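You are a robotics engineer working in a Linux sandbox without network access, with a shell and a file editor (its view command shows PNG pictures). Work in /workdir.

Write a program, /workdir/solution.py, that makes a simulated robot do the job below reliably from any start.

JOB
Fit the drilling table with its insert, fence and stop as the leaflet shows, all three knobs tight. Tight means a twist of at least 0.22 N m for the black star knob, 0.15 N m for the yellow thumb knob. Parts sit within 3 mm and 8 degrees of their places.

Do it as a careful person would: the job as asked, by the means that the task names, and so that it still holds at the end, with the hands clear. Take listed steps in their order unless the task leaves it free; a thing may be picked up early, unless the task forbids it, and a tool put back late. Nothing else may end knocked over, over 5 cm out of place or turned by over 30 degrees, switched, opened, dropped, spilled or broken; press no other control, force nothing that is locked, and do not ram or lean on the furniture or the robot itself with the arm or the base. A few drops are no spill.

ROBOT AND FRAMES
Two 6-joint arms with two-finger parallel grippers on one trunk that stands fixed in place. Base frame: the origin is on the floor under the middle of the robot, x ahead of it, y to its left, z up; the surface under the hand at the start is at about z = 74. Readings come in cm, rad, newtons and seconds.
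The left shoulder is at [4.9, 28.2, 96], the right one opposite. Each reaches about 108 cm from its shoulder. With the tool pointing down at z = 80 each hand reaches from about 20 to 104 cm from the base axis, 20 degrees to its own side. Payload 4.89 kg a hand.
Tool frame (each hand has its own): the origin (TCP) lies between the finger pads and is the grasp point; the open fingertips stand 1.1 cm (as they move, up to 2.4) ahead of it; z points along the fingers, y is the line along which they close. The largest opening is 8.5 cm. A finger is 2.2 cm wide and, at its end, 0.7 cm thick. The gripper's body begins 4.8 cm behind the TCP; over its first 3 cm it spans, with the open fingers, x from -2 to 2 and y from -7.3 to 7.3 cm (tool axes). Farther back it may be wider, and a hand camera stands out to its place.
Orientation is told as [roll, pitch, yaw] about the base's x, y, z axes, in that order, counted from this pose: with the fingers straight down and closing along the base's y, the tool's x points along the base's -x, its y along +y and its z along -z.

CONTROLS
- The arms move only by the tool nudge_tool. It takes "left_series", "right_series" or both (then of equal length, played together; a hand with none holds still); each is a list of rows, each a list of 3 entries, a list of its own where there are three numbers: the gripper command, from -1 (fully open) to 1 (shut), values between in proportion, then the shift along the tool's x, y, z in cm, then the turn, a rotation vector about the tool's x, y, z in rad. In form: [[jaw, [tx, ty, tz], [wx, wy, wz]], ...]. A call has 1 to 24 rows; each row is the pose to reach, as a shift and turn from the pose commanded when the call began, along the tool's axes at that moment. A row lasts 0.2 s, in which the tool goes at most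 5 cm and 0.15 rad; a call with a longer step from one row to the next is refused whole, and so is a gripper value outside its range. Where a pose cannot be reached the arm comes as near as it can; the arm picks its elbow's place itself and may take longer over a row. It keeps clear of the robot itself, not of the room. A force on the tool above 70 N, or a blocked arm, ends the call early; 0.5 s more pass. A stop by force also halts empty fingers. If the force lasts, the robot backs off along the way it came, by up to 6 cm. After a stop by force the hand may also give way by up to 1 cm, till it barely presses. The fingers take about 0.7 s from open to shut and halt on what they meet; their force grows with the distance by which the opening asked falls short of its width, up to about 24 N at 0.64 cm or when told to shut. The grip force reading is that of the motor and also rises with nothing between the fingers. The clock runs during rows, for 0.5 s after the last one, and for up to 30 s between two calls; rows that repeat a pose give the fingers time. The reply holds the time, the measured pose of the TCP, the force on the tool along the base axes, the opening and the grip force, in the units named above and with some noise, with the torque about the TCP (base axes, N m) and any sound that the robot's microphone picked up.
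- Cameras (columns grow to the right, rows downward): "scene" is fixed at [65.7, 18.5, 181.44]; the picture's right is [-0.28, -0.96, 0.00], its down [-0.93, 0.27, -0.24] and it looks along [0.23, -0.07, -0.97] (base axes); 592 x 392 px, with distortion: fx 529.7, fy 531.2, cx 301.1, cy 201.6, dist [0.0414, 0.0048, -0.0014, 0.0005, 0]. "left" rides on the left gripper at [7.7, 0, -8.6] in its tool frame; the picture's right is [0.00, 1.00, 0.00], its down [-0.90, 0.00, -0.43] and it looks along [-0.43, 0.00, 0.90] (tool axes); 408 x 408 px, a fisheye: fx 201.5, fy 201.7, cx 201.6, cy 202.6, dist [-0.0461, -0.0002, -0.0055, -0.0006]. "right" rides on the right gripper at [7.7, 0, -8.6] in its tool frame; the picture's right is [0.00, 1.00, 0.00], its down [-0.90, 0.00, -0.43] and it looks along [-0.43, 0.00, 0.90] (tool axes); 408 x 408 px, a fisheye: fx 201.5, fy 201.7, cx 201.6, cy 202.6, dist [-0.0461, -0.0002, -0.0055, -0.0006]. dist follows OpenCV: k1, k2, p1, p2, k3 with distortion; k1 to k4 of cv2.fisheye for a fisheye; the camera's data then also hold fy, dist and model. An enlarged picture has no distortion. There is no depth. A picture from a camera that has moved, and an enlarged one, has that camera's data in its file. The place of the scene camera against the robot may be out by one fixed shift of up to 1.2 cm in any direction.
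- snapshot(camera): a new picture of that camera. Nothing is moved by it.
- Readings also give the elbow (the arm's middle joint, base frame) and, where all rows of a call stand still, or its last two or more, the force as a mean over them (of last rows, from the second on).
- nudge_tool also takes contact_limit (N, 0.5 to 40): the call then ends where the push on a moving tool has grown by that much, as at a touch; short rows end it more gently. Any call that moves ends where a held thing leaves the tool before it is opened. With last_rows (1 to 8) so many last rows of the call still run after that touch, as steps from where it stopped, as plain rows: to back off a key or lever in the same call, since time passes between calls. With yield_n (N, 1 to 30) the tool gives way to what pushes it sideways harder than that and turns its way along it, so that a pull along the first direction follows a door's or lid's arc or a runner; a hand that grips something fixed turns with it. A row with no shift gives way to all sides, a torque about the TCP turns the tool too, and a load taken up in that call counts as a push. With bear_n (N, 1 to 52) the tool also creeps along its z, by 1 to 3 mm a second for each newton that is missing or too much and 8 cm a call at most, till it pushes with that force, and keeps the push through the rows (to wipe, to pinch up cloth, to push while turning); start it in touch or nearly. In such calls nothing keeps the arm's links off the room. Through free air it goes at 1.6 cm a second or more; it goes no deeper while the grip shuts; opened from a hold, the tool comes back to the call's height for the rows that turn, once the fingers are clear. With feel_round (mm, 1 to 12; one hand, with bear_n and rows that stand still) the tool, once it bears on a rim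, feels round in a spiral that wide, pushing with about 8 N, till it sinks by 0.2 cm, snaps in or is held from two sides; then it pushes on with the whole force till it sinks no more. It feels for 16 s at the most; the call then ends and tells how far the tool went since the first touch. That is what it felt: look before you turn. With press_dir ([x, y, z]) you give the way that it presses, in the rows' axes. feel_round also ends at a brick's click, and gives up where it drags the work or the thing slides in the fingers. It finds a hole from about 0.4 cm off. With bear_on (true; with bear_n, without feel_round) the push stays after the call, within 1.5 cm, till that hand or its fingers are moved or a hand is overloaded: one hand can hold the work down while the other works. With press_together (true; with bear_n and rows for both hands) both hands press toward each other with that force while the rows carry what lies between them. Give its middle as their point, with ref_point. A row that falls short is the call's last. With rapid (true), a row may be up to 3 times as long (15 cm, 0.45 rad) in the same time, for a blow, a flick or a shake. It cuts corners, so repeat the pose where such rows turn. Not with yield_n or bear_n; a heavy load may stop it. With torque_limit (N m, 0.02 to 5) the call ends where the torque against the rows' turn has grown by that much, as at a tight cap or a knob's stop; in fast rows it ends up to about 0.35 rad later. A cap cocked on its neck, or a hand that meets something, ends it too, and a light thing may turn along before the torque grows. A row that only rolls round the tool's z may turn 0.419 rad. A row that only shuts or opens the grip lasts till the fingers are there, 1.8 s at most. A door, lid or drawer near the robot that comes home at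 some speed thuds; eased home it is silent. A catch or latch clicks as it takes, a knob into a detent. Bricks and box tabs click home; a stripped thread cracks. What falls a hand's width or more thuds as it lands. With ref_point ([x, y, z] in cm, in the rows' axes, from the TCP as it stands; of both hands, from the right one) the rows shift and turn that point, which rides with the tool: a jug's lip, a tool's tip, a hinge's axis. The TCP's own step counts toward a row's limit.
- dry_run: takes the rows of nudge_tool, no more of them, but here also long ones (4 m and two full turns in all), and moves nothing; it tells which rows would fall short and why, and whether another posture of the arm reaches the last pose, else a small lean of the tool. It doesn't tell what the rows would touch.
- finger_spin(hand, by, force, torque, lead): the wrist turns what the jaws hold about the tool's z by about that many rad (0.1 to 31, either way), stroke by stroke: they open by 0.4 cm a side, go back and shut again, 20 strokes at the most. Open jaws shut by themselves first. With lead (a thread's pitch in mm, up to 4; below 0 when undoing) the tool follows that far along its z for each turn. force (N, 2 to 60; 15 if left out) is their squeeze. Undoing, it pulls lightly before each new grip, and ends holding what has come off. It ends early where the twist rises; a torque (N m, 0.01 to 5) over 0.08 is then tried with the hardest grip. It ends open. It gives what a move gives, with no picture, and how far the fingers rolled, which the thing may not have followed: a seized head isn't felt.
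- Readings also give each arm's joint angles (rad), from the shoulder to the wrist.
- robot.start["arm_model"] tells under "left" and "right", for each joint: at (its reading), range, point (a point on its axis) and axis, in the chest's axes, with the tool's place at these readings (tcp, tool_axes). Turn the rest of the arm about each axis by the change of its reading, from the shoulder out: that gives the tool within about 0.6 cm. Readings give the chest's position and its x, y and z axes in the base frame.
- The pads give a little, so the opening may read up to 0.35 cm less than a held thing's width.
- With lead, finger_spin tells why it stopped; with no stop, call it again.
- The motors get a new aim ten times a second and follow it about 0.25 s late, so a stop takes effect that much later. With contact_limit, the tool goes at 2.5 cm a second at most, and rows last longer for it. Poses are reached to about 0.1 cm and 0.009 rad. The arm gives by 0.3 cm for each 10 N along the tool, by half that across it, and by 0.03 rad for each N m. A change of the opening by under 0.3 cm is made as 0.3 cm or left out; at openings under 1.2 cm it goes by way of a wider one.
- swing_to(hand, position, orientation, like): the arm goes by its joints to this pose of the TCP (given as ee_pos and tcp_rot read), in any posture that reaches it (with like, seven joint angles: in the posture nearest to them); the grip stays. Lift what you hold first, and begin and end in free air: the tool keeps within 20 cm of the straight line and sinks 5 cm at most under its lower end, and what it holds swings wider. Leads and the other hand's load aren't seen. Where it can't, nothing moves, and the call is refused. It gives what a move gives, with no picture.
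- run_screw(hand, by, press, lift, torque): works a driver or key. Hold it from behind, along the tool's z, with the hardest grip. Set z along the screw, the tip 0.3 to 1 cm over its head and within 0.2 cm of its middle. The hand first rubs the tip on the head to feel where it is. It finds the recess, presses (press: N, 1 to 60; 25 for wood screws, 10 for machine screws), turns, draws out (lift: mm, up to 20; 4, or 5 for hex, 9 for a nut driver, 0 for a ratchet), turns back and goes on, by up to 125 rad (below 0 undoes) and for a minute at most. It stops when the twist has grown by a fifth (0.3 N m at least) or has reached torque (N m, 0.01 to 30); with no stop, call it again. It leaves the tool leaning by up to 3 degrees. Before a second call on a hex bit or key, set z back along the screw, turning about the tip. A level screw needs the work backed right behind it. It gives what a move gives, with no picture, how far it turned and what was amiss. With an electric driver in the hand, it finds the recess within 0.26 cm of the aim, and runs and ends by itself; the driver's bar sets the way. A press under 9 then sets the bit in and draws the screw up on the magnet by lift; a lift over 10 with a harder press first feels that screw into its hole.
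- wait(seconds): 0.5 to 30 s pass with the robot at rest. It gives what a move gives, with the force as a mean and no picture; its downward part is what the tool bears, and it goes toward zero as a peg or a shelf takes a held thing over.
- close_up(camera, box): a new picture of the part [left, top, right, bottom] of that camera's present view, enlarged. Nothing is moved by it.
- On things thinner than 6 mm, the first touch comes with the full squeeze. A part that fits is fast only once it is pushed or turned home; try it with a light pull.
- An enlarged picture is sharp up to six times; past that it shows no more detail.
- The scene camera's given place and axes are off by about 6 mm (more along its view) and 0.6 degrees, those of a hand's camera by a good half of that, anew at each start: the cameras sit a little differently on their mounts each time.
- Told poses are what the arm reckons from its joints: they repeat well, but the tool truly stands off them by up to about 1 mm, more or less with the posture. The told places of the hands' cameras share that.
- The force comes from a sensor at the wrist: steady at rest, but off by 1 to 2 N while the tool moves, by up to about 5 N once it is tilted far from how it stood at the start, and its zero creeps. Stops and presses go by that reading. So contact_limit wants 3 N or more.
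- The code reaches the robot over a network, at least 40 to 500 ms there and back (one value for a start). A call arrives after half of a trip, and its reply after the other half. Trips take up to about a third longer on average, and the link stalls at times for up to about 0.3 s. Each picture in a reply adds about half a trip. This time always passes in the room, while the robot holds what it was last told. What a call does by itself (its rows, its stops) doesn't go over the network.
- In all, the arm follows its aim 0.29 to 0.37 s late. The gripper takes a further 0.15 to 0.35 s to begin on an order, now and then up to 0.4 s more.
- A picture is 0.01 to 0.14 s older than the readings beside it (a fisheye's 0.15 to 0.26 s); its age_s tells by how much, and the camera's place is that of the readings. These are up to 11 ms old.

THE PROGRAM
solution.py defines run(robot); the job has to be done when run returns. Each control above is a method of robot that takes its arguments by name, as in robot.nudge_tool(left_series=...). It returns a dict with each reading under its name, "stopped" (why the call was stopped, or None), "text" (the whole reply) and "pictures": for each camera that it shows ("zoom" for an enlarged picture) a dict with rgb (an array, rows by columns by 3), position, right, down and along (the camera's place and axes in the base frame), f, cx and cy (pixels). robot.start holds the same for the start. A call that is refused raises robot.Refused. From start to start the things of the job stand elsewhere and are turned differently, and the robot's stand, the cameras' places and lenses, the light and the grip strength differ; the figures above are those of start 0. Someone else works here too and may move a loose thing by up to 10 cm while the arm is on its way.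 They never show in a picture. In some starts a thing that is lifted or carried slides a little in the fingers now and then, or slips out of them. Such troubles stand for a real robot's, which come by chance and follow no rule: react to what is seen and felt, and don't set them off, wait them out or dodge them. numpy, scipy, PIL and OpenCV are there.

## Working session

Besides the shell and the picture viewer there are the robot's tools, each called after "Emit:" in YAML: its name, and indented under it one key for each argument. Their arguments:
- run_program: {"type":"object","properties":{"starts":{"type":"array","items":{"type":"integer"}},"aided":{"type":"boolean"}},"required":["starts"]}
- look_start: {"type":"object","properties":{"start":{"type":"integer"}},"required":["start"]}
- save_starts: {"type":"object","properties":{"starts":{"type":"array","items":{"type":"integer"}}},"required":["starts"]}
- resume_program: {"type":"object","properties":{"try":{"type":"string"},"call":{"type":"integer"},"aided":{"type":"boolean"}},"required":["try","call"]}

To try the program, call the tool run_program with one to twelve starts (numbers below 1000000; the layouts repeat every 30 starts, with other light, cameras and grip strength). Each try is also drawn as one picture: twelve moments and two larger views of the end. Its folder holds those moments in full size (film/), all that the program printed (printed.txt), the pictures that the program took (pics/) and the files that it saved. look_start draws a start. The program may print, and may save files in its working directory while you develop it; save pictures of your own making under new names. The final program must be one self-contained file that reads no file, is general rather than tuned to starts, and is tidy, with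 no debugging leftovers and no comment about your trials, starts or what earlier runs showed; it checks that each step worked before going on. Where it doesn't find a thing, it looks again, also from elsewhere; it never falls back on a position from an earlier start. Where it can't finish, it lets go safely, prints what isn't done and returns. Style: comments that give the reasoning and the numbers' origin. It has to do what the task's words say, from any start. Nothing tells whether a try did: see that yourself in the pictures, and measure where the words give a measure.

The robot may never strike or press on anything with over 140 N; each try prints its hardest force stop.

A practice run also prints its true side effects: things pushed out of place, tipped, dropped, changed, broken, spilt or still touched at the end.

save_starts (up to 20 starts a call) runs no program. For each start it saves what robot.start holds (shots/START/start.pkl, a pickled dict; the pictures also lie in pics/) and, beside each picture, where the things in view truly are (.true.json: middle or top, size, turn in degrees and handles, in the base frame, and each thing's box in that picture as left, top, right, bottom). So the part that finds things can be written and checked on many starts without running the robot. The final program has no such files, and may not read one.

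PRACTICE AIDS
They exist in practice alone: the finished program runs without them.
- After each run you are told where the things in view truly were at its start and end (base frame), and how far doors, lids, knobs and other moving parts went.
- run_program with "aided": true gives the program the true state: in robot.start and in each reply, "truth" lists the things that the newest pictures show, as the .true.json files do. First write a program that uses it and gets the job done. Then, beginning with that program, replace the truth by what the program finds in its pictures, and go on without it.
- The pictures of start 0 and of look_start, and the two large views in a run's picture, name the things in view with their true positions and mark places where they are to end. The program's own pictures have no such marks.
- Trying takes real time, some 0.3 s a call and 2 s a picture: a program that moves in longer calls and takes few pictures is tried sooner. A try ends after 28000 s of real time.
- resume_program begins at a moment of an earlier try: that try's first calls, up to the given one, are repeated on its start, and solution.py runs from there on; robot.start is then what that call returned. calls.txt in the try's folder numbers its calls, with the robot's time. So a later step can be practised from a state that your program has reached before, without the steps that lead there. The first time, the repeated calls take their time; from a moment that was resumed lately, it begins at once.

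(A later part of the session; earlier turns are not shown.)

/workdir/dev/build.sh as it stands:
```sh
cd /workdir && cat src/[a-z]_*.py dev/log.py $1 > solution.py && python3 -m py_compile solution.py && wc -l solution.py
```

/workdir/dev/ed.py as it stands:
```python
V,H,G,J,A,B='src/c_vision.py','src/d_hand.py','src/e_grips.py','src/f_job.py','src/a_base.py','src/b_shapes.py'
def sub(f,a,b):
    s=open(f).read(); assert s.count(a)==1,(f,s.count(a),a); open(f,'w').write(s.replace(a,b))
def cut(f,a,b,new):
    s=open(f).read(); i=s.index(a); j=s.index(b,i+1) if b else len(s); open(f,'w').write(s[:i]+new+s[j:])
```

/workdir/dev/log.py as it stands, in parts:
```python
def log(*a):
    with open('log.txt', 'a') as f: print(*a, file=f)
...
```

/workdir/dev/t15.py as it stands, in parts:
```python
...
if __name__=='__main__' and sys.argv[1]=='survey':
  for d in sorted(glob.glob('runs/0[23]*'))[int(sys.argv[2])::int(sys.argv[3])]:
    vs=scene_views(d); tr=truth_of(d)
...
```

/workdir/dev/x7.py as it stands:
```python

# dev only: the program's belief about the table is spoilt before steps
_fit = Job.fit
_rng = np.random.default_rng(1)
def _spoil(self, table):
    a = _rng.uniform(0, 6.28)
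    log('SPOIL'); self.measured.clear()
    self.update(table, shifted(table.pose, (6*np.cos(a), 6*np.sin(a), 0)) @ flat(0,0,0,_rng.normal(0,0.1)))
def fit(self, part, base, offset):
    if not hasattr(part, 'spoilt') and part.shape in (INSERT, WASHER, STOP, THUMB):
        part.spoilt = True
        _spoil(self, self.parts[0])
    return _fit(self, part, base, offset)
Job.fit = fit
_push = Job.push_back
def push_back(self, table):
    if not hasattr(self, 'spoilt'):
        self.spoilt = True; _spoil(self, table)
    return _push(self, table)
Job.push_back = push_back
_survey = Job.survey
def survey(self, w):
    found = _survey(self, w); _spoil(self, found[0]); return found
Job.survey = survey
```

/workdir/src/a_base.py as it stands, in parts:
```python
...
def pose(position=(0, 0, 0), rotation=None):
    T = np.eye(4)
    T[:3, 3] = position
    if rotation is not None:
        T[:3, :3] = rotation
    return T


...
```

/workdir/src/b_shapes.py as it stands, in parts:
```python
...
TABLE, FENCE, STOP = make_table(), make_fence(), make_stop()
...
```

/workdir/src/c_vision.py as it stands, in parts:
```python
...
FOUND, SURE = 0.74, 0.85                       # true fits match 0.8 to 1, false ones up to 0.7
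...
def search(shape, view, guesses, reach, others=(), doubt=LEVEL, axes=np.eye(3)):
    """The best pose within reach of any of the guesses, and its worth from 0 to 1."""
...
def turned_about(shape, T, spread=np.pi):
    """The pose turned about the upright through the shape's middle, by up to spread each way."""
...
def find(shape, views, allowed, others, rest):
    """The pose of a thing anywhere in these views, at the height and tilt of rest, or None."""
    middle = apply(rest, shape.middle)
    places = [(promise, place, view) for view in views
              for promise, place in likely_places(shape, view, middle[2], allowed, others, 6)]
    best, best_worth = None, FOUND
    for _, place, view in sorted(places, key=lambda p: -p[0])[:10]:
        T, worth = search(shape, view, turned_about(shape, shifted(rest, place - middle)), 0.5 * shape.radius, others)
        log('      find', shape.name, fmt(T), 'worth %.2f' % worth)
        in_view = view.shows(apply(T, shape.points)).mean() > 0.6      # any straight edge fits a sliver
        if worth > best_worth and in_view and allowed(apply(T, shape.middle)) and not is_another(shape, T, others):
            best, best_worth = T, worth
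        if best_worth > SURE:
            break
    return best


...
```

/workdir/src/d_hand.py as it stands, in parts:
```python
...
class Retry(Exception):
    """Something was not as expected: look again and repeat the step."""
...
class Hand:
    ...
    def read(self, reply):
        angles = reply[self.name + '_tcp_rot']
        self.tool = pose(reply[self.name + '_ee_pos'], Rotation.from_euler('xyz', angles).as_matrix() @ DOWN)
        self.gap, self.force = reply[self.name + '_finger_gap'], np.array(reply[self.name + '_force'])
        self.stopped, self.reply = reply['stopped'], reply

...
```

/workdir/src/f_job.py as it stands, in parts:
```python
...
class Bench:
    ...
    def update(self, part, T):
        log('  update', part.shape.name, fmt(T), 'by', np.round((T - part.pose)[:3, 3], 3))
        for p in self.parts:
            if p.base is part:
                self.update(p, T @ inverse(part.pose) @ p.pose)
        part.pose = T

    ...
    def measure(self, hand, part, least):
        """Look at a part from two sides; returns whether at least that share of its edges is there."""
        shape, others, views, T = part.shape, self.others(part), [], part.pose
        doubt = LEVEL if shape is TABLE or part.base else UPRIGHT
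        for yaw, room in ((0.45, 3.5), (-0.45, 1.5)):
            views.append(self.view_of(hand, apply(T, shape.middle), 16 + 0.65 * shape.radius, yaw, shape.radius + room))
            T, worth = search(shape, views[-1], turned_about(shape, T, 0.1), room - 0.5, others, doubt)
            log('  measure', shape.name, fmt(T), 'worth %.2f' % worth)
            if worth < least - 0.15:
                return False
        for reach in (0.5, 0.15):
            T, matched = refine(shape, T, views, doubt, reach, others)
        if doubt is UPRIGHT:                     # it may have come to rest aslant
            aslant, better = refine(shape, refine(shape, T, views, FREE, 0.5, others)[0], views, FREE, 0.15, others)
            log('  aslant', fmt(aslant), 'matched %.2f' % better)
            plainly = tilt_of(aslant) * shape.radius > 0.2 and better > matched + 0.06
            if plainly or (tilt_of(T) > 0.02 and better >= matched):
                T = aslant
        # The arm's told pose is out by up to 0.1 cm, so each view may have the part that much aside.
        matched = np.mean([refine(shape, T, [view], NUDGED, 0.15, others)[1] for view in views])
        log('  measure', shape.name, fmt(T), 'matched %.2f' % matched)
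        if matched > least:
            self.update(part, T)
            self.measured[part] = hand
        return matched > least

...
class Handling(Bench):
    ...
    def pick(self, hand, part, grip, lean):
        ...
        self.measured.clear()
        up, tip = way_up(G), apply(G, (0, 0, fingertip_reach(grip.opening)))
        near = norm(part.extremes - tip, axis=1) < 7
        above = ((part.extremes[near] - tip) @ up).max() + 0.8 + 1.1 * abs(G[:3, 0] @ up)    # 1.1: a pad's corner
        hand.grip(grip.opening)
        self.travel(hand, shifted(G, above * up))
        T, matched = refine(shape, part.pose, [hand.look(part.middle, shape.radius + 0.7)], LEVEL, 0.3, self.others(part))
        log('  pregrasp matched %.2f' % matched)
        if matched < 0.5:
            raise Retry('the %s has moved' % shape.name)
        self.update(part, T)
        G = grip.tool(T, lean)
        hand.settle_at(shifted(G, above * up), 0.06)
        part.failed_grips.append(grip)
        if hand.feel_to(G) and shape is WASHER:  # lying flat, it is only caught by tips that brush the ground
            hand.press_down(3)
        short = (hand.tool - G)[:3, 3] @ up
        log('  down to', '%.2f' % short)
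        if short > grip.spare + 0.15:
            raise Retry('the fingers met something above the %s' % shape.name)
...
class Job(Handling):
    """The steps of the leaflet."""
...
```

```bash
cd /workdir && for s in 99 103; do echo == $s; grep -B75 -A30 'RETRY the stop does not' runs/040_start$s/log.txt | grep -v 'update' | cut -c1-170 ; done
```

```text
== 99
    left t=1159.2 [84.9  47.11 81.9 ] F [-0.9  0.  -0.5] gap 3.41  
  hold fits 1.00 1.00 [-0.04  0.01  0.01] [-0.002 -0.006 -0.001]
  hold stop [ 0.03  0.03 -0.  ] [-0.    -0.002  0.001] matched 1.00
   TRUTH #521 fence stop [66.4, 9.5, 86.9] -89.0 0
    left t=1164.2 [65.18  9.53 89.86] F [-0.4  1.   0. ] gap 3.41  
   TRUTH #522 fence stop [66.4, 9.5, 83.0] -89.0 0
    left t=1167.1 [65.19  9.57 85.99] F [-1.2  0.4  0. ] gap 3.41  {'contact_limit': 7}
  base matched 0.64 [-0.03  0.38 -0.  ] 0.005
  hold fits 0.99 1.00 [-0.04 -0.03  0.02] [ 0.006 -0.004  0.004]
  hold stop [ 0.    0.02 -0.  ] [ 0.    -0.001 -0.001] matched 0.99
   TRUTH #525 fence stop [66.9, 9.9, 81.9] -89.0 0
    left t=1169.3 [65.69  9.88 84.78] F [-0.9  0.3 -0.1] gap 3.41  
    left t=1170.6 [65.74  9.91 84.82] F [-1.2 -0.1  0.2] gap 3.41  
    left t=1172.0 [65.69  9.94 84.82] F [-0.9 -0.1  0. ] gap 3.41  
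    left t=1173.3 [65.64  9.97 84.82] F [-0.8  0.3  0.1] gap 3.41  
   TRUTH #529 fence stop [66.9, 10.0, 81.5] -89.0 0
    left t=1175.3 [65.67 10.   84.42] F [-0.3  0.   1. ] gap 3.41 stopped in row 6 (left hand): the force on the tool changed by as much {'contact_limit': 4}
  hold fits 1.00 0.99 [-0.04 -0.03  0.03] [ 0.006 -0.003  0.004]
  hold stop [-0.   -0.03 -0.  ] [ 0.    -0.001 -0.001] matched 1.00
  lowered stop 0 left 2.20
    left t=1177.7 [65.68  9.99 84.39] F [-2.2  0.5  6.4] gap 3.41  {'bear_n': 8, 'press_dir': [0.001999998666666933, -0.001999994666670933, 0.9999960000053333]}
  hold fits 0.99 1.00 [-0.05 -0.01  0.01] [ 0.003 -0.006  0.001]
  hold stop [-0.02  0.02 -0.  ] [ 0.    -0.002 -0.   ] matched 0.99
  lowered stop 1 left 2.17
   TRUTH #533 fence stop [66.5, 10.5, 81.4] -90.0 3
    left t=1185.8 [65.19 10.55 84.26] F [-4.2 -2.1  7.2] gap 3.41  {'bear_n': 8, 'press_dir': [0.0034999928541710424, -0.001999986416687604, 0.9999918750191691], 'feel_ro
  hold fits 0.78 1.00 [-0.16 -0.01 -0.12] [ 0.002 -0.047 -0.002]
  hold stop [-0.17 -0.02 -0.12] [ 0.001 -0.049  0.003] matched 1.00
  lowered stop 2 left 2.04
   TRUTH #535 fence stop [66.6, 10.6, 82.7] -90.0 2
    left t=1188.2 [65.37 10.69 85.58] F [-0.9  0.2 -0.6] gap 3.41  
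  base matched 0.64 [ 0.05 -0.02  0.  ] -0.008
  hold fits 1.00 1.00 [ 0.01  0.01 -0.01] [-0.001 -0.001 -0.001]
  hold stop [-0.03  0.01 -0.  ] [-0. -0.  0.] matched 1.00
    left t=1190.5 [65.69  9.96 84.86] F [-1.3  0.6 -0.3] gap 3.41  
    left t=1191.8 [65.74  9.99 84.81] F [-1.   0.4 -0.2] gap 3.41  
    left t=1193.1 [65.74  9.91 84.84] F [-0.9  0.4 -0.7] gap 3.41  
    left t=1194.4 [65.74  9.98 84.81] F [-1.5  0.4  0. ] gap 3.41  
    left t=1196.4 [65.75 10.   84.4 ] F [-1.   0.4  0.6] gap 3.41 stopped in row 6 (left hand): the force on the tool changed by as much {'contact_limit': 4}
  hold fits 1.00 1.00 [ 0.01  0.03 -0.01] [-0.005  0.    -0.005]
  hold stop [ 0.03 -0.02  0.  ] [-0.     0.     0.002] matched 1.00
  lowered stop 0 left 2.18
    left t=1198.8 [65.77  9.98 84.35] F [-3.1  1.5  6.5] gap 3.41  {'bear_n': 8, 'press_dir': [-0.04498481403766023, -0.0019979740097123898, 0.9989856728731665]}
  hold fits 0.99 1.00 [-0.01  0.02 -0.04] [-0.003 -0.008 -0.004]
  hold stop [-0.03  0.02 -0.  ] [-0.    -0.002 -0.001] matched 0.99
  lowered stop 1 left 2.13
    left t=1210.8 [65.33 10.5  84.13] F [-3.8 -0.7  6.1] gap 3.41  {'bear_n': 8, 'press_dir': [-0.04348628252037366, -0.001998631715479142, 0.9990520250236341], 'feel_rou
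  hold fits 0.62 1.00 [-0.17  0.01 -0.26] [-0.002 -0.068 -0.009]
  hold stop [-0.22  0.02 -0.26] [-0.003 -0.069 -0.009] matched 1.00
  lowered stop 2 left 2.00
   TRUTH #548 fence stop [66.5, 10.5, 82.7] -91.0 4
    left t=1213.3 [65.34 10.57 85.5 ] F [-1.3  0.6 -0.7] gap 3.41  
  base matched 0.75 [ 0.01 -0.14 -0.  ] 0.004
  hold fits 1.00 1.00 [-0.    0.01  0.01] [-0.002  0.001 -0.002]
  hold stop [0.02 0.01 0.  ] [-0.     0.     0.002] matched 1.00
    left t=1215.7 [65.9   9.84 84.76] F [-1.   0.6 -0.3] gap 3.41  
    left t=1217.0 [65.92  9.83 84.7 ] F [-1.4  0.2 -0.5] gap 3.41  
    left t=1218.9 [65.96  9.87 84.34] F [-1.4  0.4  0.7] gap 3.41 stopped in row 5 (left hand): the force on the tool changed by as much {'contact_limit': 4}
  hold fits 1.00 0.99 [-0.01  0.    0.03] [-0.     0.001 -0.001]
  hold stop [ 0.02 -0.01  0.  ] [ 0.     0.    -0.002] matched 1.00
  lowered stop 0 left 2.21
    left t=1221.5 [65.97  9.86 84.32] F [-2.7  1.1  7.2] gap 3.41  {'bear_n': 8, 'press_dir': [-0.11772635191662144, -0.0, 0.993046074492218]}
  hold fits 1.00 1.00 [-0.01 -0.    0.03] [0.001 0.002 0.001]
  hold stop [-0.    0.01  0.  ] [ 0.     0.    -0.001] matched 1.00
  lowered stop 1 left 2.19
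   TRUTH #557 fence stop [66.3, 10.2, 81.4] -90.0 2
    left t=1230.1 [65.22 10.21 84.16] F [-0.5  0.6  6.4] gap 3.41  {'bear_n': 8, 'press_dir': [-0.11623665106033772, -0.0005960545931963302, 0.9932213679080808], 'feel_ro
  hold fits 0.84 1.00 [-0.12 -0.   -0.15] [ 0.001 -0.041  0.002]
  hold stop [-0.17 -0.02 -0.15] [ 0.001 -0.041  0.001] matched 1.00
  lowered stop 2 left 2.06
   TRUTH #559 fence stop [66.2, 10.2, 82.8] -90.0 2
    left t=1232.6 [65.16 10.24 85.53] F [-1.8  0.4 -0.6] gap 3.41  
RETRY the stop does not go on
   TRUTH #561 fence stop [58.7, 46.0, 87.1] -90.0 0
    left t=1236.8 [57.77 45.97 89.89] F [-1.5  0.5 -0.3] gap 3.41  
   TRUTH #562 fence stop [58.8, 46.0, 78.2] -90.0 0
    left t=1241.8 [57.87 45.98 80.98] F [-1.4  0.8  0. ] gap 3.41  {'contact_limit': 7}
  hold fits 1.00 1.00 [-0.    0.01  0.01] [-0.002  0.001 -0.002]
  hold stop [0.03 0.03 0.  ] [-0.     0.    -0.002] matched 1.00
   TRUTH #564 fence stop [58.8, 46.0, 77.4] -91.0 0
    left t=1243.7 [57.89 45.96 80.25] F [-2.   0.6 -0.5] gap 3.41  
   TRUTH #565 fence stop [58.9, 46.0, 76.6] -91.0 0
    left t=1246.2 [57.96 45.98 79.37] F [-1.1  0.6  1.1] gap 3.41 stopped in row 9 (left hand): the force on the tool changed by as much {'contact_limit': 4}
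  set down [60.08 46.01 73.99] yaw -0.002 tilt 0.004 left -0.01
    left t=1248.1 [57.96 45.98 79.37] F [-1.4  0.5  0.5] gap 4.88  
    left t=1249.6 [58.4  46.   82.37] F [-1.4  0.7 -0.5] gap 4.88  
    left t=1251.0 [58.4  46.01 87.35] F [-1.3  0.7 -0.2] gap 4.88  
    left t=1252.9 [58.4  46.   87.37] F [-1.6  0.6 -0.1] gap 5.68  
    left t=1254.0 [58.4  45.96 90.35] F [-1.9  0.7  0. ] gap 5.68  
    left t=1258.8 [67.92  5.19 91.86] F [-1.   0.7 -0.5] gap 5.68  
  measure fence [68.11  7.27 76.5 ] yaw 0.020 tilt 0.000 worth 0.81
    left t=1263.2 [67.83  8.65 92.06] F [-1.9  0.7 -0.1] gap 5.68  
  measure fence [68.15  7.28 76.5 ] yaw 0.018 tilt 0.000 worth 0.81
  measure fence [68.14  7.28 76.5 ] yaw 0.018 tilt 0.000 matched 0.80
    left t=1268.0 [58.61 45.98 86.42] F [-1.5  0.3 -0.2] gap 5.68  
    left t=1270.1 [58.6  45.95 84.63] F [-1.2  0.5  0.5] gap 5.68  {'contact_limit': 7}
  measure stop [60.06 46.03 73.93] yaw 0.002 tilt 0.000 worth 0.96
    left t=1274.7 [58.65 46.15 84.64] F [-1.2  0.2  0.3] gap 5.68  
  measure stop [60.1  45.97 73.94] yaw -0.000 tilt 0.000 worth 0.95
  aslant [60.07 45.99 74.04] yaw -0.002 tilt 0.006 matched 0.96
  measure stop [60.05 45.99 74.02] yaw -0.002 tilt 0.000 matched 0.96
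== 103
   TRUTH #640 fence stop [66.1, 9.3, 81.2] -85.0 10
    left t=1354.3 [64.67  9.26 83.72] F [-3.7  0.7  6.7] gap 3.39  {'bear_n': 8, 'press_dir': [-0.0022004185596379644, -0.0056012193668373575, 0.9999818920859352], 'feel_
    left t=1355.6 [64.71  9.28 83.62] F [ 0.6 -0.1 -0.3] gap 3.39 stopped in row 3 (left hand): the force on the tool changed by as much {'contact_limit': 4}
  hold fits 0.35 1.00 [-0.65  0.03 -0.7 ] [ 0.003 -0.199 -0.003]
  hold stop [-0.62 -0.02 -0.71] [ 0.002 -0.199  0.004] matched 1.00
  lowered stop 2 left 1.64
   TRUTH #643 fence stop [66.2, 9.3, 83.3] -85.0 11
    left t=1358.0 [64.76  9.26 85.7 ] F [-0.2 -0.1 -1.1] gap 3.39  
  base matched 0.72 [0.   0.05 0.  ] -0.012
  hold fits 1.00 1.00 [0.   0.04 0.02] [-0.006  0.003 -0.007]
  hold stop [0.01 0.02 0.  ] [-0.001  0.001  0.005] matched 1.00
    left t=1360.5 [65.86  8.67 84.58] F [ 0.3  0.5 -0.9] gap 3.39  
    left t=1361.8 [65.91  8.57 84.57] F [ 0.6  0.4 -0.7] gap 3.39  
    left t=1363.1 [65.91  8.53 84.65] F [ 0.3 -0.2 -1.2] gap 3.39  
    left t=1364.4 [65.91  8.67 84.6 ] F [ 1.  -0.1 -0.9] gap 3.39  
    left t=1365.8 [65.86  8.63 84.61] F [ 1.  -0.3 -0.9] gap 3.39  
    left t=1367.6 [65.86  8.61 84.2 ] F [1.  0.2 0.6] gap 3.39 stopped in row 5 (left hand): the force on the tool changed by as much {'contact_limit': 4}
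  hold fits 0.99 0.99 [-0.01  0.    0.02] [-0.     0.001 -0.001]
  hold stop [-0.02  0.    0.  ] [-0.     0.    -0.006] matched 0.99
  lowered stop 0 left 2.22
    left t=1370.2 [65.87  8.6  84.18] F [-1.1  1.4  7.2] gap 3.39  {'bear_n': 8, 'press_dir': [-0.19964929787490093, -0.0, 0.97986741851031]}
  hold fits 1.00 1.00 [-0.01  0.01  0.01] [-0.001  0.001 -0.002]
  hold stop [ 0.01 -0.    0.  ] [-0.  0.  0.] matched 1.00
  lowered stop 1 left 2.20
   TRUTH #655 fence stop [66.0, 9.0, 81.5] -85.0 0
    left t=1377.6 [65.04  8.96 84.14] F [ 0.4 -3.1  6.4] gap 3.39  {'bear_n': 8, 'press_dir': [-0.19817967657956764, -0.0005893570696692015, 0.9801655311471948], 'feel_ro
  hold fits 1.00 0.99 [-0.02  0.01  0.03] [-0.001  0.001 -0.002]
  hold stop [0.   0.01 0.  ] [-0.     0.     0.002] matched 1.00
  lowered stop 2 left 2.16
   TRUTH #657 fence stop [65.9, 9.1, 82.6] -85.0 0
    left t=1380.0 [64.99  9.14 85.25] F [ 0.8  0.3 -1. ] gap 3.39  
  base matched 0.53 [0.43 0.19 0.  ] -0.058
  hold fits 0.99 0.99 [-0.02  0.    0.02] [-0.     0.001  0.   ]
  hold stop [-0.   -0.01 -0.  ] [-0.    -0.    -0.004] matched 0.99
   TRUTH #660 drilling insert [61.4, 5.7, 75.8] -85.0 0
   TRUTH #660 drilling fence [70.7, 6.5, 79.7] -86.0 0
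   TRUTH #660 fence stop [67.1, 9.0, 81.9] -88.0 1
   TRUTH #660 fence washer [71.1, 16.5, 78.1] -96.0 0
   TRUTH #660 black star knob [71.1, 16.5, 80.3] -157.0 0
    left t=1382.2 [66.26  9.02 84.53] F [-5.2  1.  -0.1] gap 3.39  
   TRUTH #661 fence washer [72.7, -3.5, 78.1] -105.0 0
    left t=1383.5 [66.39  8.92 84.66] F [-7.7  0.1  0.8] gap 3.39  
   TRUTH #662 drilling table [65.6, 6.1, 76.7] -86.0 0
   TRUTH #662 fence stop [67.3, 8.8, 82.0] -88.0 1
    left t=1384.8 [66.45  8.87 84.65] F [-7.  -1.5  1.8] gap 3.39  
   TRUTH #663 fence washer [71.4, 16.5, 78.1] -97.0 0
   TRUTH #663 black star knob [72.8, -3.4, 80.3] -160.0 0
    left t=1386.1 [66.42  9.   84.59] F [-7.7  1.2  1.7] gap 3.39  
   TRUTH #664 black star knob [71.4, 16.5, 80.3] -158.0 0
    left t=1387.4 [66.48  8.94 84.6 ] F [-6.3 -1.6  1. ] gap 3.39  
   TRUTH #665 drilling insert [61.7, 5.8, 75.8] -86.0 0
   TRUTH #665 drilling fence [71.0, 6.5, 79.7] -86.0 0
    left t=1388.7 [66.54  9.02 84.57] F [-4.4  0.6  0.8] gap 3.39  
    left t=1390.0 [66.55  8.98 84.65] F [-4.8  0.7  0.8] gap 3.39  
    left t=1391.3 [66.54  8.94 84.57] F [-2.6 -1.5 -0.5] gap 3.39  
   TRUTH #668 fence stop [67.5, 9.0, 81.9] -88.0 1
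    left t=1392.7 [66.58  9.01 84.58] F [-2.   0.5 -0.8] gap 3.39  
   TRUTH #669 fence stop [67.4, 8.9, 81.5] -88.0 0
    left t=1394.5 [66.57  8.98 84.18] F [-3.   1.  -0.9] gap 3.39 stopped in row 5 (left hand): the force on the tool changed by as much {'contact_limit': 4}
  hold fits 1.00 0.99 [0.   0.02 0.04] [-0.002  0.007 -0.003]
  hold stop [0.03 0.01 0.  ] [-0.     0.002  0.004] matched 1.00
  lowered stop 0 left 2.21
    left t=1397.0 [66.57  8.98 84.17] F [-5.6 -0.9  7.5] gap 3.39  {'bear_n': 8, 'press_dir': [-0.195728241460517, -0.0, 0.9806581746433225]}
  hold fits 0.99 0.98 [-0.    0.02  0.03] [-0.004  0.005 -0.006]
  hold stop [0.01 0.01 0.  ] [-0.     0.001 -0.002] matched 0.99
  lowered stop 1 left 2.20
   TRUTH #673 fence stop [66.6, 9.2, 81.5] -88.0 1
    left t=1404.8 [65.72  9.27 84.13] F [-1.3 -3.3  7.1] gap 3.39  {'bear_n': 8, 'press_dir': [-0.19484556995255553, 2.7724918335238696e-19, 0.9808339328703221], 'feel_ro
  hold fits 1.00 0.98 [-0.02  0.01  0.03] [-0.002  0.002 -0.002]
  hold stop [ 0.01 -0.01  0.  ] [-0.     0.    -0.003] matched 1.00
  lowered stop 2 left 2.16
   TRUTH #675 fence stop [66.6, 9.4, 82.6] -88.0 0
    left t=1407.2 [65.74  9.43 85.22] F [-0.1 -0.1 -1.6] gap 3.39  
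RETRY the stop does not go on
   TRUTH #677 fence stop [58.8, 46.0, 87.1] -90.0 0
    left t=1411.5 [57.9  45.99 89.78] F [ 0.3 -0.3 -0.6] gap 3.39  
   TRUTH #678 fence stop [58.9, 46.0, 78.2] -90.0 0
    left t=1416.4 [57.96 46.   80.83] F [ 1.2  0.3 -0.7] gap 3.39  {'contact_limit': 7}
  hold fits 1.00 1.00 [-0.01  0.02 -0.  ] [-0.003 -0.002 -0.004]
  hold stop [-0.03 -0.   -0.  ] [-0.    -0.001  0.006] matched 1.00
   TRUTH #680 fence stop [58.9, 46.0, 77.5] -89.0 1
    left t=1418.4 [57.95 45.98 80.11] F [ 0.1  0.3 -1.2] gap 3.39  
   TRUTH #681 fence stop [58.9, 46.0, 76.6] -89.0 1
    left t=1420.9 [57.98 45.96 79.27] F [0.7 0.6 0.1] gap 3.39 stopped in row 9 (left hand): the force on the tool changed by as much {'contact_limit': 4}
  set down [60.01 46.01 74.  ] yaw 0.003 tilt 0.005 left -0.00
    left t=1423.1 [57.98 45.96 79.27] F [ 0.2  0.2 -0.5] gap 4.91  
    left t=1424.8 [58.52 45.92 82.18] F [ 0.2  0.  -1. ] gap 4.91  
    left t=1426.1 [58.52 45.91 87.19] F [ 0.8  0.6 -1. ] gap 4.91  
    left t=1428.1 [58.53 45.91 87.19] F [ 0.5  0.6 -0.9] gap 5.73  
    left t=1429.2 [58.55 45.92 90.23] F [ 1.   0.  -1.7] gap 5.73  
    left t=1434.1 [68.33  4.35 92.07] F [-0.3  0.6 -0.2] gap 5.73  
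  measure fence [68.65  6.39 76.5 ] yaw 0.060 tilt 0.000 worth 0.82
    left t=1438.4 [68.34  7.74 92.05] F [ 0.   0.2 -0.3] gap 5.73  
  measure fence [68.69  6.34 76.5 ] yaw 0.060 tilt 0.000 worth 0.82
  measure fence [68.68  6.35 76.5 ] yaw 0.059 tilt 0.000 matched 0.82
    left t=1443.3 [58.7  45.89 86.44] F [-0.3 -0.2 -0.1] gap 5.73  
    left t=1445.4 [58.69 45.9  84.65] F [0.1 0.7 0. ] gap 5.73  {'contact_limit': 7}
  measure stop [59.97 46.06 73.93] yaw 0.013 tilt 0.000 worth 0.97
    left t=1449.7 [58.67 46.08 84.52] F [ 0.1  0.7 -0.3] gap 5.73  
  measure stop [60.   46.03 73.93] yaw 0.006 tilt 0.000 worth 0.97
  aslant [59.99 46.05 73.97] yaw 0.008 tilt 0.002 matched 0.98
  measure stop [59.98 46.05 73.96] yaw 0.008 tilt 0.000 matched 0.97
```

```bash
cd /workdir && sed -i "s#runs/0\[23\]\*'))\[int#runs/0[234]*'))[int#" dev/t15.py && nproc && (for i in 0 1 2 3; do OMP_NUM_THREADS=1 timeout 500 python3 dev/t15.py survey $i 4 > /tmp/sv$i.txt 2>&1 & done; wait); cat /tmp/sv?.txt | sort -k2,2 -k3,3 | cut -c1-190 | awk 'NR<=25'; cat /tmp/sv?.txt | wc -l; grep -h 'NONE\|WRONG' /tmp/sv?.txt | cut -c1-190
```

```text
2
039_start101 tab 0.78/0.30 fen 0.83/0.54 sto 0.96/0.00 ins 0.98/0.00 thu 0.97/0.00 sta 0.95/0.00 sta 0.97/0.00 was 0.97/0.00 was 1.00/0.00
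040_start101 tab 0.78/0.31 fen 0.82/0.53 sto 0.96/0.00 ins 0.98/0.00 thu 0.97/0.00 sta 0.97/0.00 sta 0.95/0.00 was 0.97/0.00 was 1.00/0.00
022_start15 tab 0.88/0.21 fen 0.86/0.00 sto 0.98/0.00 ins 0.98/0.00 thu 0.93/0.00 sta 0.89/0.00 sta 0.92/0.00 was 1.00/0.00 was 0.97/0.00
023_start15 tab 0.89/0.00 fen 0.87/0.00 sto 0.97/0.00 ins 0.99/0.00 thu 0.90/0.00 sta 0.90/0.00 sta 0.93/0.00 was 1.00/0.00 was 0.97/0.00
035_start71 tab 0.93/0.00 fen 0.77/0.45 sto 0.89/0.00 ins 1.00/0.00 thu 0.91/0.00 sta 0.94/0.00 sta 0.95/0.00 was 0.93/0.00 was 0.91/0.00
036_start71 tab 0.93/0.00 fen 0.77/0.45 sto 0.88/0.00 ins 1.00/0.00 thu 0.91/0.00 sta 0.94/0.00 sta 0.95/0.00 was 0.93/0.00 was 0.91/0.00
023_start8 tab 0.94/0.00 fen 1.00/0.00 sto 0.92/0.00 ins 0.95/0.00 thu 0.90/0.00 sta 0.90/0.00 sta 0.94/0.00 was 0.98/0.00 was 0.97/0.00
022_start8 tab 0.95/0.00 fen 1.00/0.00 sto 0.91/0.00 ins 0.98/0.00 thu 0.91/0.00 sta 0.91/0.00 sta 0.93/0.00 was 0.98/0.00 was 0.96/0.00
039_start98 tab 0.97/0.00 fen 0.91/0.00 sto 0.91/0.00 ins 0.98/0.00 thu 0.89/0.00 sta 0.97/0.00 sta 0.94/0.37 was 0.00/0.00 NONE was 0.00/0.00 NONE
022_start14 tab 0.99/0.00 fen 1.00/0.00 sto 0.95/0.00 ins 1.00/0.00 thu 0.89/0.00 sta 0.96/0.00 sta 0.96/0.00 was 0.96/0.00 was 0.97/0.00
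023_start14 tab 0.99/0.00 fen 1.00/0.00 sto 0.95/0.00 ins 1.00/0.00 thu 0.91/0.00 sta 0.96/0.00 sta 0.96/0.00 was 0.94/0.00 was 0.95/0.00
033_start49 tab 0.99/0.00 fen 0.93/0.00 sto 0.91/0.00 ins 0.92/0.00 thu 0.99/0.00 sta 0.86/0.00 sta 0.94/0.00 was 0.99/0.00 was 0.98/0.00
035_start69 tab 0.99/0.00 fen 0.93/0.00 sto 0.98/0.00 ins 0.98/0.00 thu 0.81/0.00 sta 0.91/0.00 sta 0.92/0.00 was 0.99/0.00 was 1.00/0.00
035_start73 tab 0.99/0.00 fen 0.93/0.00 sto 0.91/0.00 ins 1.00/0.00 thu 0.94/0.00 sta 0.97/0.00 sta 0.96/0.00 was 0.94/0.00 was 0.93/0.00
036_start70 tab 0.99/0.00 fen 0.89/0.00 sto 0.91/0.00 ins 0.95/0.00 thu 0.97/0.00 sta 0.91/0.00 sta 0.95/0.00 was 0.99/0.00 was 0.98/0.00
040_start103 tab 0.99/0.00 fen 0.88/0.00 sto 1.00/0.00 ins 0.96/0.00 thu 0.96/0.00 sta 0.89/0.00 sta 0.98/0.00 was 1.00/0.00 was 0.94/0.00
022_start19 tab 0.99/0.12 fen 0.90/0.00 sto 0.90/0.00 ins 0.95/0.00 thu 0.97/0.00 sta 0.90/0.00 sta 0.94/0.00 was 1.00/0.00 was 0.99/0.00
032_start45 tab 0.99/0.20 fen 0.89/0.00 sto 0.93/0.00 ins 0.96/0.00 thu 0.92/0.00 sta 0.95/0.00 sta 0.94/0.00 was 0.90/0.00 was 0.93/0.00
032_start43 tab 0.99/0.26 fen 0.95/0.00 sto 0.95/0.00 ins 0.95/0.00 thu 0.89/0.00 sta 0.97/0.00 sta 0.93/0.00 was 1.00/0.00 was 0.97/0.00
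020_start1 tab 1.00/0.00 fen 0.94/0.00 sto 0.97/0.00 ins 0.97/0.00 thu 0.93/0.00 sta 0.94/0.00 sta 0.95/0.00 was 0.95/0.00 was 0.94/0.00
021_start2 tab 1.00/0.00 fen 0.91/0.00 sto 0.96/0.00 ins 1.00/0.00 thu 0.93/0.00 sta 0.97/0.00 sta 0.97/0.00 was 0.94/0.00 was 0.95/0.00
021_start3 tab 1.00/0.00 fen 0.85/0.00 sto 0.94/0.00 ins 0.95/0.00 thu 0.94/0.00 sta 0.96/0.00 sta 0.94/0.00 was 0.99/0.00 was 0.94/0.00
021_start4 tab 1.00/0.00 fen 0.82/0.52 sto 0.93/0.00 ins 1.00/0.00 thu 0.94/0.00 sta 0.94/0.00 sta 0.95/0.00 was 0.99/0.00 was 0.99/0.00
021_start5 tab 1.00/0.00 fen 0.94/0.00 sto 0.97/0.00 ins 0.98/0.00 thu 0.94/0.00 sta 0.94/0.00 sta 0.94/0.00 was 0.98/0.00 was 0.98/0.00
021_start7 tab 1.00/0.00 fen 0.95/0.00 sto 0.93/0.00 ins 0.97/0.00 thu 0.96/0.00 sta 0.96/0.00 sta 0.95/0.00 was 0.97/0.00 was 0.97/0.00
78
034_start63 tab 1.00/0.00 fen 0.92/0.00 sto 0.91/0.00 ins 0.92/0.00 thu 0.98/0.00 sta 0.94/0.58 sta 0.88/0.58 NONE was 0.97/0.00 was 0.99/0.00
039_start98 tab 0.97/0.00 fen 0.91/0.00 sto 0.91/0.00 ins 0.98/0.00 thu 0.89/0.00 sta 0.97/0.00 sta 0.94/0.37 was 0.00/0.00 NONE was 0.00/0.00 NONE
```

```bash
cd /workdir && for d in runs/03[3-9]* runs/04*; do [ -f $d/log.txt ] && awk -v d=$d '/^pick fence/{f=1} /pregrasp/{if(f){printf "%s ", $3}; f=0}' $d/log.txt; done; echo; for d in runs/034* runs/038*; do grep 'base matched' $d/log.txt | awk '{printf "%s ", $3}'; echo; done; grep -h "has moved" runs/*/log.txt | sort | uniq -c
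```

```text
1.00 1.00 1.00 1.00 1.00 1.00 1.00 1.00 0.35 0.27 0.26 0.35 0.29 0.29 0.30 0.26 0.35 0.99 1.00 1.00 1.00 1.00 0.96 1.00 1.00 1.00 1.00 1.00 1.00 1.00 1.00 1.00 1.00 1.00 1.00 1.00 1.00 1.00 1.00 1.00 1.00 1.00 1.00 1.00 1.00 1.00 1.00 1.00 1.00 1.00 1.00 0.99 1.00 1.00 
1.00 0.98 0.85 0.88 0.87 0.90 0.94 0.98 
1.00 1.00 0.82 0.86 0.88 0.87 0.98 0.94 
1.00 1.00 0.90 0.88 0.87 0.87 0.96 0.99 
0.99 1.00 0.94 0.98 0.94 0.88 0.94 0.97 
0.99 1.00 0.82 0.86 0.87 0.83 0.96 0.99 
1.00 1.00 0.88 0.95 0.88 0.91 0.96 0.99 
1.00 0.96 0.84 0.82 0.86 0.88 0.96 0.98 
1.00 1.00 0.89 0.94 0.90 0.91 0.98 1.00 
1.00 0.97 1.00 0.97 0.96 
1.00 1.00 1.00 0.97 
1.00 1.00 1.00 0.97 
1.00 1.00 0.98 0.95 
1.00 0.99 0.97 0.99 
1.00 1.00 0.98 0.95 
      9 RETRY the fence has moved
      2 RETRY the insert has moved
      4 RETRY the star knob has moved
      9 RETRY the washer has moved
```

```bash
cd /workdir && grep -c "fence has moved" runs/*/log.txt | grep -v ':0'; grep -c "washer has moved" runs/*/log.txt | grep -v ':0'; grep 'survey\|find washer' runs/039_start98/log.txt; ls runs/039_start98/pics | head -40 | tr '\n' ' '
```

```text
runs/033_start49/log.txt:9
runs/036_start75/log.txt:9
survey table [84.91 10.64 76.5 ] yaw 0.004 tilt 0.000
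survey stop [87.78 49.06 74.9 ] yaw 0.052 tilt 0.000
survey star knob [ 88.16 -22.75  74.9 ] yaw 0.386 tilt 0.000
survey star knob [ 94.64 -18.12  74.9 ] yaw 0.374 tilt 0.000
      find washer [ 94.85 -32.36  75.7 ] yaw -0.000 tilt 0.000 worth 0.51
      find washer [ 96.65 -21.77  75.7 ] yaw 0.000 tilt 0.000 worth 0.00
      find washer [ 89.44 -26.51  75.7 ] yaw 0.000 tilt 0.000 worth 0.00
      find washer [ 94.81 -33.08  75.7 ] yaw 0.000 tilt 0.000 worth 0.53
      find washer [ 96.24 -21.81  75.7 ] yaw 0.000 tilt 0.000 worth 0.00
      find washer [ 89.61 -26.38  75.7 ] yaw 0.000 tilt 0.000 worth 0.00
      find washer [ 89.85 -26.48  75.7 ] yaw 0.000 tilt 0.000 worth 0.00
      find washer [ 89.13 -26.76  75.7 ] yaw 0.000 tilt 0.000 worth 0.00
      find washer [88.9  -9.68 75.7 ] yaw -0.000 tilt 0.000 worth 0.82
      find washer [ 93.26 -28.19  75.7 ] yaw 0.000 tilt 0.000 worth 0.38
survey washer [88.9  -9.68 75.7 ] yaw -0.000 tilt 0.000
      find washer [ 94.85 -32.36  75.7 ] yaw -0.000 tilt 0.000 worth 0.51
      find washer [ 96.65 -21.77  75.7 ] yaw 0.000 tilt 0.000 worth 0.00
      find washer [ 89.44 -26.51  75.7 ] yaw 0.000 tilt 0.000 worth 0.00
      find washer [ 94.81 -33.08  75.7 ] yaw 0.000 tilt 0.000 worth 0.53
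      find washer [ 96.24 -21.81  75.7 ] yaw 0.000 tilt 0.000 worth 0.00
      find washer [ 89.61 -26.38  75.7 ] yaw 0.000 tilt 0.000 worth 0.00
      find washer [ 89.85 -26.48  75.7 ] yaw 0.000 tilt 0.000 worth 0.00
      find washer [ 89.13 -26.76  75.7 ] yaw 0.000 tilt 0.000 worth 0.00
      find washer [ 93.26 -28.19  75.7 ] yaw 0.000 tilt 0.000 worth 0.38
      find washer [ 95.72 -10.56  75.7 ] yaw 0.000 tilt 0.000 worth 0.89
survey washer [ 95.72 -10.56  75.7 ] yaw 0.000 tilt 0.000
survey fence [93.15 41.74 74.9 ] yaw 0.047 tilt 0.000
survey insert [87.89 34.53 74.9 ] yaw 0.035 tilt 0.000
survey thumb knob [ 94.91 -31.8   74.9 ] yaw 0.421 tilt 0.000
000_left.json 000_left.png 000_right.json 000_right.png 000_scene.json 000_scene.png 005_zoom.json 005_zoom.png 010_zoom.json 010_zoom.png 012_zoom.json 012_zoom.png 013_zoom.json 013_zoom.png 015_zoom.json 015_zoom.png 016_zoom.json 016_zoom.png 017_zoom.json 017_zoom.png 018_zoom.json 018_zoom.png 019_zoom.json 019_zoom.png 020_zoom.json 020_zoom.png 021_zoom.json 021_zoom.png 022_zoom.json 022_zoom.png 024_zoom.json 024_zoom.png 028_zoom.json 028_zoom.png 032_zoom.json 032_zoom.png 036_zoom.json 036_zoom.png 040_zoom.json 040_zoom.png 
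```

```bash
cd /workdir && cat > /tmp/e.py <<'EOF'
exec(open('dev/ed.py').read())
sub(V,"""    best, best_worth = None, FOUND
    for _, place, view in sorted(places, key=lambda p: -p[0])[:10]:""","""    best, best_worth = None, FOUND - 0.12 * shape.large        # little else looks like a large thing
    for _, place, view in sorted(places, key=lambda p: -p[0])[:20]:""")
sub(J,"""            T, worth = search(shape, views[-1], turned_about(shape, T, 0.1), room - 0.5, others, doubt)
""","""            # The fence's long edges fit wherever it is along its length, so that has to be tried out.
            along = np.arange(-10, 11, 2.5) if shape is FENCE else [0]
            guesses = [P for y in along for P in turned_about(shape, T @ pose((0, y, 0)), 0.1)]
            T, worth = search(shape, views[-1], guesses, room - 0.5, others, doubt)
""")
sub(J,"""        if matched < 0.5:
            raise Retry('the %s has moved' % shape.name)
        self.update(part, T)
""","""        if matched < (0.85 if shape is FENCE else 0.5):
            raise Retry('the %s has moved' % shape.name)
        self.update(part, T)
""")
EOF
python3 /tmp/e.py; grep -B12 -A3 -m1 "fence has moved" runs/033_start49/log.txt | grep -v '^    left' | cut -c1-150; grep -h -A12 '^pick fence' runs/03[5-8]*/log.txt | grep pregrasp | sort | uniq -c; grep -h -A12 '^pick fence' runs/0[0-2]*/log.txt runs/03[0-2]*/log.txt| grep pregrasp | sort | uniq -c
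```

```text
  measure fence [79.6  27.5  75.73] yaw -0.002 tilt 0.364 worth 0.73
  aslant [79.54 27.61 75.87] yaw -0.002 tilt 0.366 matched 0.70
  measure fence [79.54 27.59 75.88] yaw -0.001 tilt 0.364 matched 0.70
  update fence [79.54 27.59 75.88] yaw -0.001 tilt 0.364 by [-0.116 -0.343  0.271]
PLACE fence [10.85 19.79 -0.62] tilt 0.364 askew 0.030
pick fence yaw 1.57 lean 0.00 tilt -0.36
  pregrasp matched 0.35
RETRY the fence has moved
     25   pregrasp matched 1.00
      1   pregrasp matched 0.98
      3   pregrasp matched 0.99
     25   pregrasp matched 1.00
```

```bash
cd /workdir && cat >> dev/x7.py <<'EOF'
_pick = Job.pick
def pick(self, hand, part, *a):
    if part.shape is FENCE and getattr(part, 'n', 0) < 2:
        part.n = getattr(part, 'n', 0) + 1
        y = _rng.choice([-1, 1]) * _rng.uniform(1.5, 9); log('SPOIL fence', y)
        part.pose = part.pose @ pose((0, y, 0))
    return _pick(self, hand, part, *a)
Job.pick = pick
EOF
sed -i 's/^_rng = .*/_rng = np.random.default_rng(1)/' dev/x7.py; sh dev/build.sh dev/x7.py
```

```text
1670 solution.py
```

Emit:
run_program:
  starts: [99,102,103,104]
  aided: true

```text
start 99: the program ran to its end; ended at 1572 s after 629 calls; force stops 0; side effects: none; picture: runs/041_start99/film.png
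truly, at the start (base frame, cm): drilling table middle [85.0, 7.5, 76.7], turned -90.0 degrees; drilling insert middle [86.7, 33.1, 75.6], turned -87.0 degrees; drilling fence middle [94.2, 40.5, 78.1], turned -87.0 degrees; fence stop middle [86.2, 47.1, 77.5], turned -87.0 degrees; fence washer middle [89.5, -12.5, 75.8], turned -90.0 degrees; fence washer middle [96.5, -12.5, 75.8], turned -90.0 degrees; black star knob middle [96.5, -20.5, 76.9], turned -90.0 degrees; black star knob middle [90.5, -26.0, 76.9], turned -90.0 degrees; yellow thumb knob middle [96.5, -32.0, 76.3], turned -90.0 degrees; knob board middle [93.0, -22.5, 74.8], turned -90.0 degrees
truly, at the end (base frame, cm): drilling table middle [85.2, 7.5, 76.7], turned -89.0 degrees; drilling insert middle [81.3, 7.5, 75.8], turned -89.0 degrees; drilling fence middle [90.6, 7.6, 79.7], turned -90.0 degrees; fence stop middle [87.1, 11.0, 79.3], turned -90.0 degrees; fence washer middle [91.8, -2.4, 78.1], turned -90.0 degrees; fence washer middle [91.6, 17.6, 78.1], turned -106.0 degrees; black star knob middle [91.8, -2.4, 80.3], turned -157.0 degrees; black star knob middle [91.6, 17.6, 80.3], turned -96.0 degrees; yellow thumb knob middle [88.3, 11.1, 83.3], turned -96.0 degrees
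Trying again: the fence has moved
Trying again: the fence has moved

start 102: the program ran to its end; ended at 1901 s after 854 calls; force stops 0; side effects: none; picture: runs/041_start102/film.png
truly, at the start (base frame, cm): drilling table middle [85.3, 7.0, 76.7], turned -90.0 degrees; drilling insert middle [90.9, 33.3, 75.6], turned -76.0 degrees; drilling fence middle [96.9, 42.0, 78.1], turned -76.0 degrees; fence stop middle [87.7, 46.9, 77.5], turned -76.0 degrees; fence washer middle [89.5, -12.5, 75.8], turned -90.0 degrees; fence washer middle [96.5, -12.5, 75.8], turned -90.0 degrees; black star knob middle [96.5, -20.5, 76.9], turned -90.0 degrees; black star knob middle [90.5, -26.0, 76.9], turned -90.0 degrees; yellow thumb knob middle [96.5, -32.0, 76.3], turned -90.0 degrees; knob board middle [93.0, -22.5, 74.8], turned -90.0 degrees; fence board middle [92.6, 40.9, 74.4], turned -76.0 degrees
truly, at the end (base frame, cm): drilling table middle [85.4, 6.9, 76.7], turned -91.0 degrees; drilling insert middle [81.3, 6.9, 75.8], turned -91.0 degrees; drilling fence middle [90.8, 6.8, 79.7], turned -91.0 degrees; fence stop middle [87.4, 10.4, 79.3], turned -91.0 degrees; fence washer middle [91.7, -3.2, 78.1], turned -85.0 degrees; fence washer middle [91.9, 16.8, 78.1], turned -135.0 degrees; black star knob middle [91.8, -3.2, 80.3], turned -156.0 degrees; black star knob middle [92.0, 16.8, 80.3], turned -95.0 degrees; yellow thumb knob middle [88.6, 10.3, 83.3], turned -153.0 degrees
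Trying again: the fence has moved
Trying again: the fence has moved
Trying again: the thumb knob slipped out of the fingers

start 103: the program ran to its end; ended at 2656 s after 1161 calls; force stops 0; side effects: none; picture: runs/041_start103/film.png
truly, at the start (base frame, cm): drilling table middle [85.9, 8.2, 76.7], turned -84.0 degrees; drilling insert middle [89.6, 32.8, 75.6], turned -79.0 degrees; drilling fence middle [96.0, 41.2, 78.1], turned -79.0 degrees; fence stop middle [87.1, 46.6, 77.5], turned -79.0 degrees; fence washer middle [90.0, -12.9, 75.8], turned -93.0 degrees; fence washer middle [97.0, -13.3, 75.8], turned -93.0 degrees; black star knob middle [96.5, -21.3, 76.9], turned -93.0 degrees; black star knob middle [90.2, -26.4, 76.9], turned -93.0 degrees; yellow thumb knob middle [95.9, -32.8, 76.3], turned -93.0 degrees; fence board middle [91.7, 40.4, 74.4], turned -79.0 degrees
truly, at the end (base frame, cm): drilling table middle [85.9, 8.8, 76.7], turned -84.0 degrees; drilling insert middle [82.0, 8.3, 75.8], turned -84.0 degrees; drilling fence middle [91.2, 9.3, 79.7], turned -84.0 degrees; fence stop middle [87.4, 12.3, 79.3], turned -84.0 degrees; fence washer middle [91.3, 19.4, 78.1], turned -95.0 degrees; fence washer middle [93.4, -0.5, 78.1], turned -95.0 degrees; black star knob middle [93.4, -0.5, 80.3], turned -157.0 degrees; black star knob middle [91.3, 19.4, 80.3], turned -156.0 degrees; yellow thumb knob middle [88.6, 12.5, 83.3], turned -156.0 degrees
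Trying again: the table does not look the same from all sides
Trying again: the fence has moved
Trying again: the fence has moved
Trying again: the fence has moved
Trying again: the fence has moved
Trying again: the fence has moved

start 104: the program ran to its end; ended at 4042 s after 1725 calls; force stops 0; side effects: none; picture: runs/041_start104/film.png
truly, at the start (base frame, cm): drilling table middle [88.8, 8.0, 76.7], turned -89.0 degrees; drilling insert middle [87.2, 33.7, 75.6], turned -94.0 degrees; drilling fence middle [95.5, 40.2, 78.1], turned -94.0 degrees; fence stop middle [88.3, 47.7, 77.5], turned -94.0 degrees; fence washer middle [89.0, -12.7, 75.8], turned -88.0 degrees; fence washer middle [96.0, -12.5, 75.8], turned -88.0 degrees; black star knob middle [96.2, -20.5, 76.9], turned -88.0 degrees; black star knob middle [90.4, -26.2, 76.9], turned -88.0 degrees; yellow thumb knob middle [96.6, -32.0, 76.3], turned -88.0 degrees
truly, at the end (base frame, cm): drilling table middle [56.0, 44.0, 76.7], turned -111.0 degrees; drilling insert middle [52.3, 45.3, 75.8], turned -111.0 degrees; drilling fence middle [61.0, 42.0, 79.7], turned -111.0 degrees; fence stop middle [59.0, 46.5, 79.3], turned -111.0 degrees; fence washer middle [65.6, 51.0, 78.1], turned -97.0 degrees; black star knob middle [65.6, 51.0, 80.3], turned -117.0 degrees; black star knob middle [58.5, 32.3, 80.3], turned -116.0 degrees; yellow thumb knob middle [60.1, 46.1, 83.3], turned 180.0 degrees
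Trying again: the insert slipped out of the fingers
Trying again: the fence has moved
Trying again: the fence has moved
Trying again: the thumb knob is not down and tight (0.29 N m)
Trying again: the thumb knob is not down and tight (0.33 N m)
Trying again: the fence has moved
While putting it down: the left hand was stopped on its way
Stopped: the thumb knob was not found again. Not done: thumb knob, table back in its place.
```

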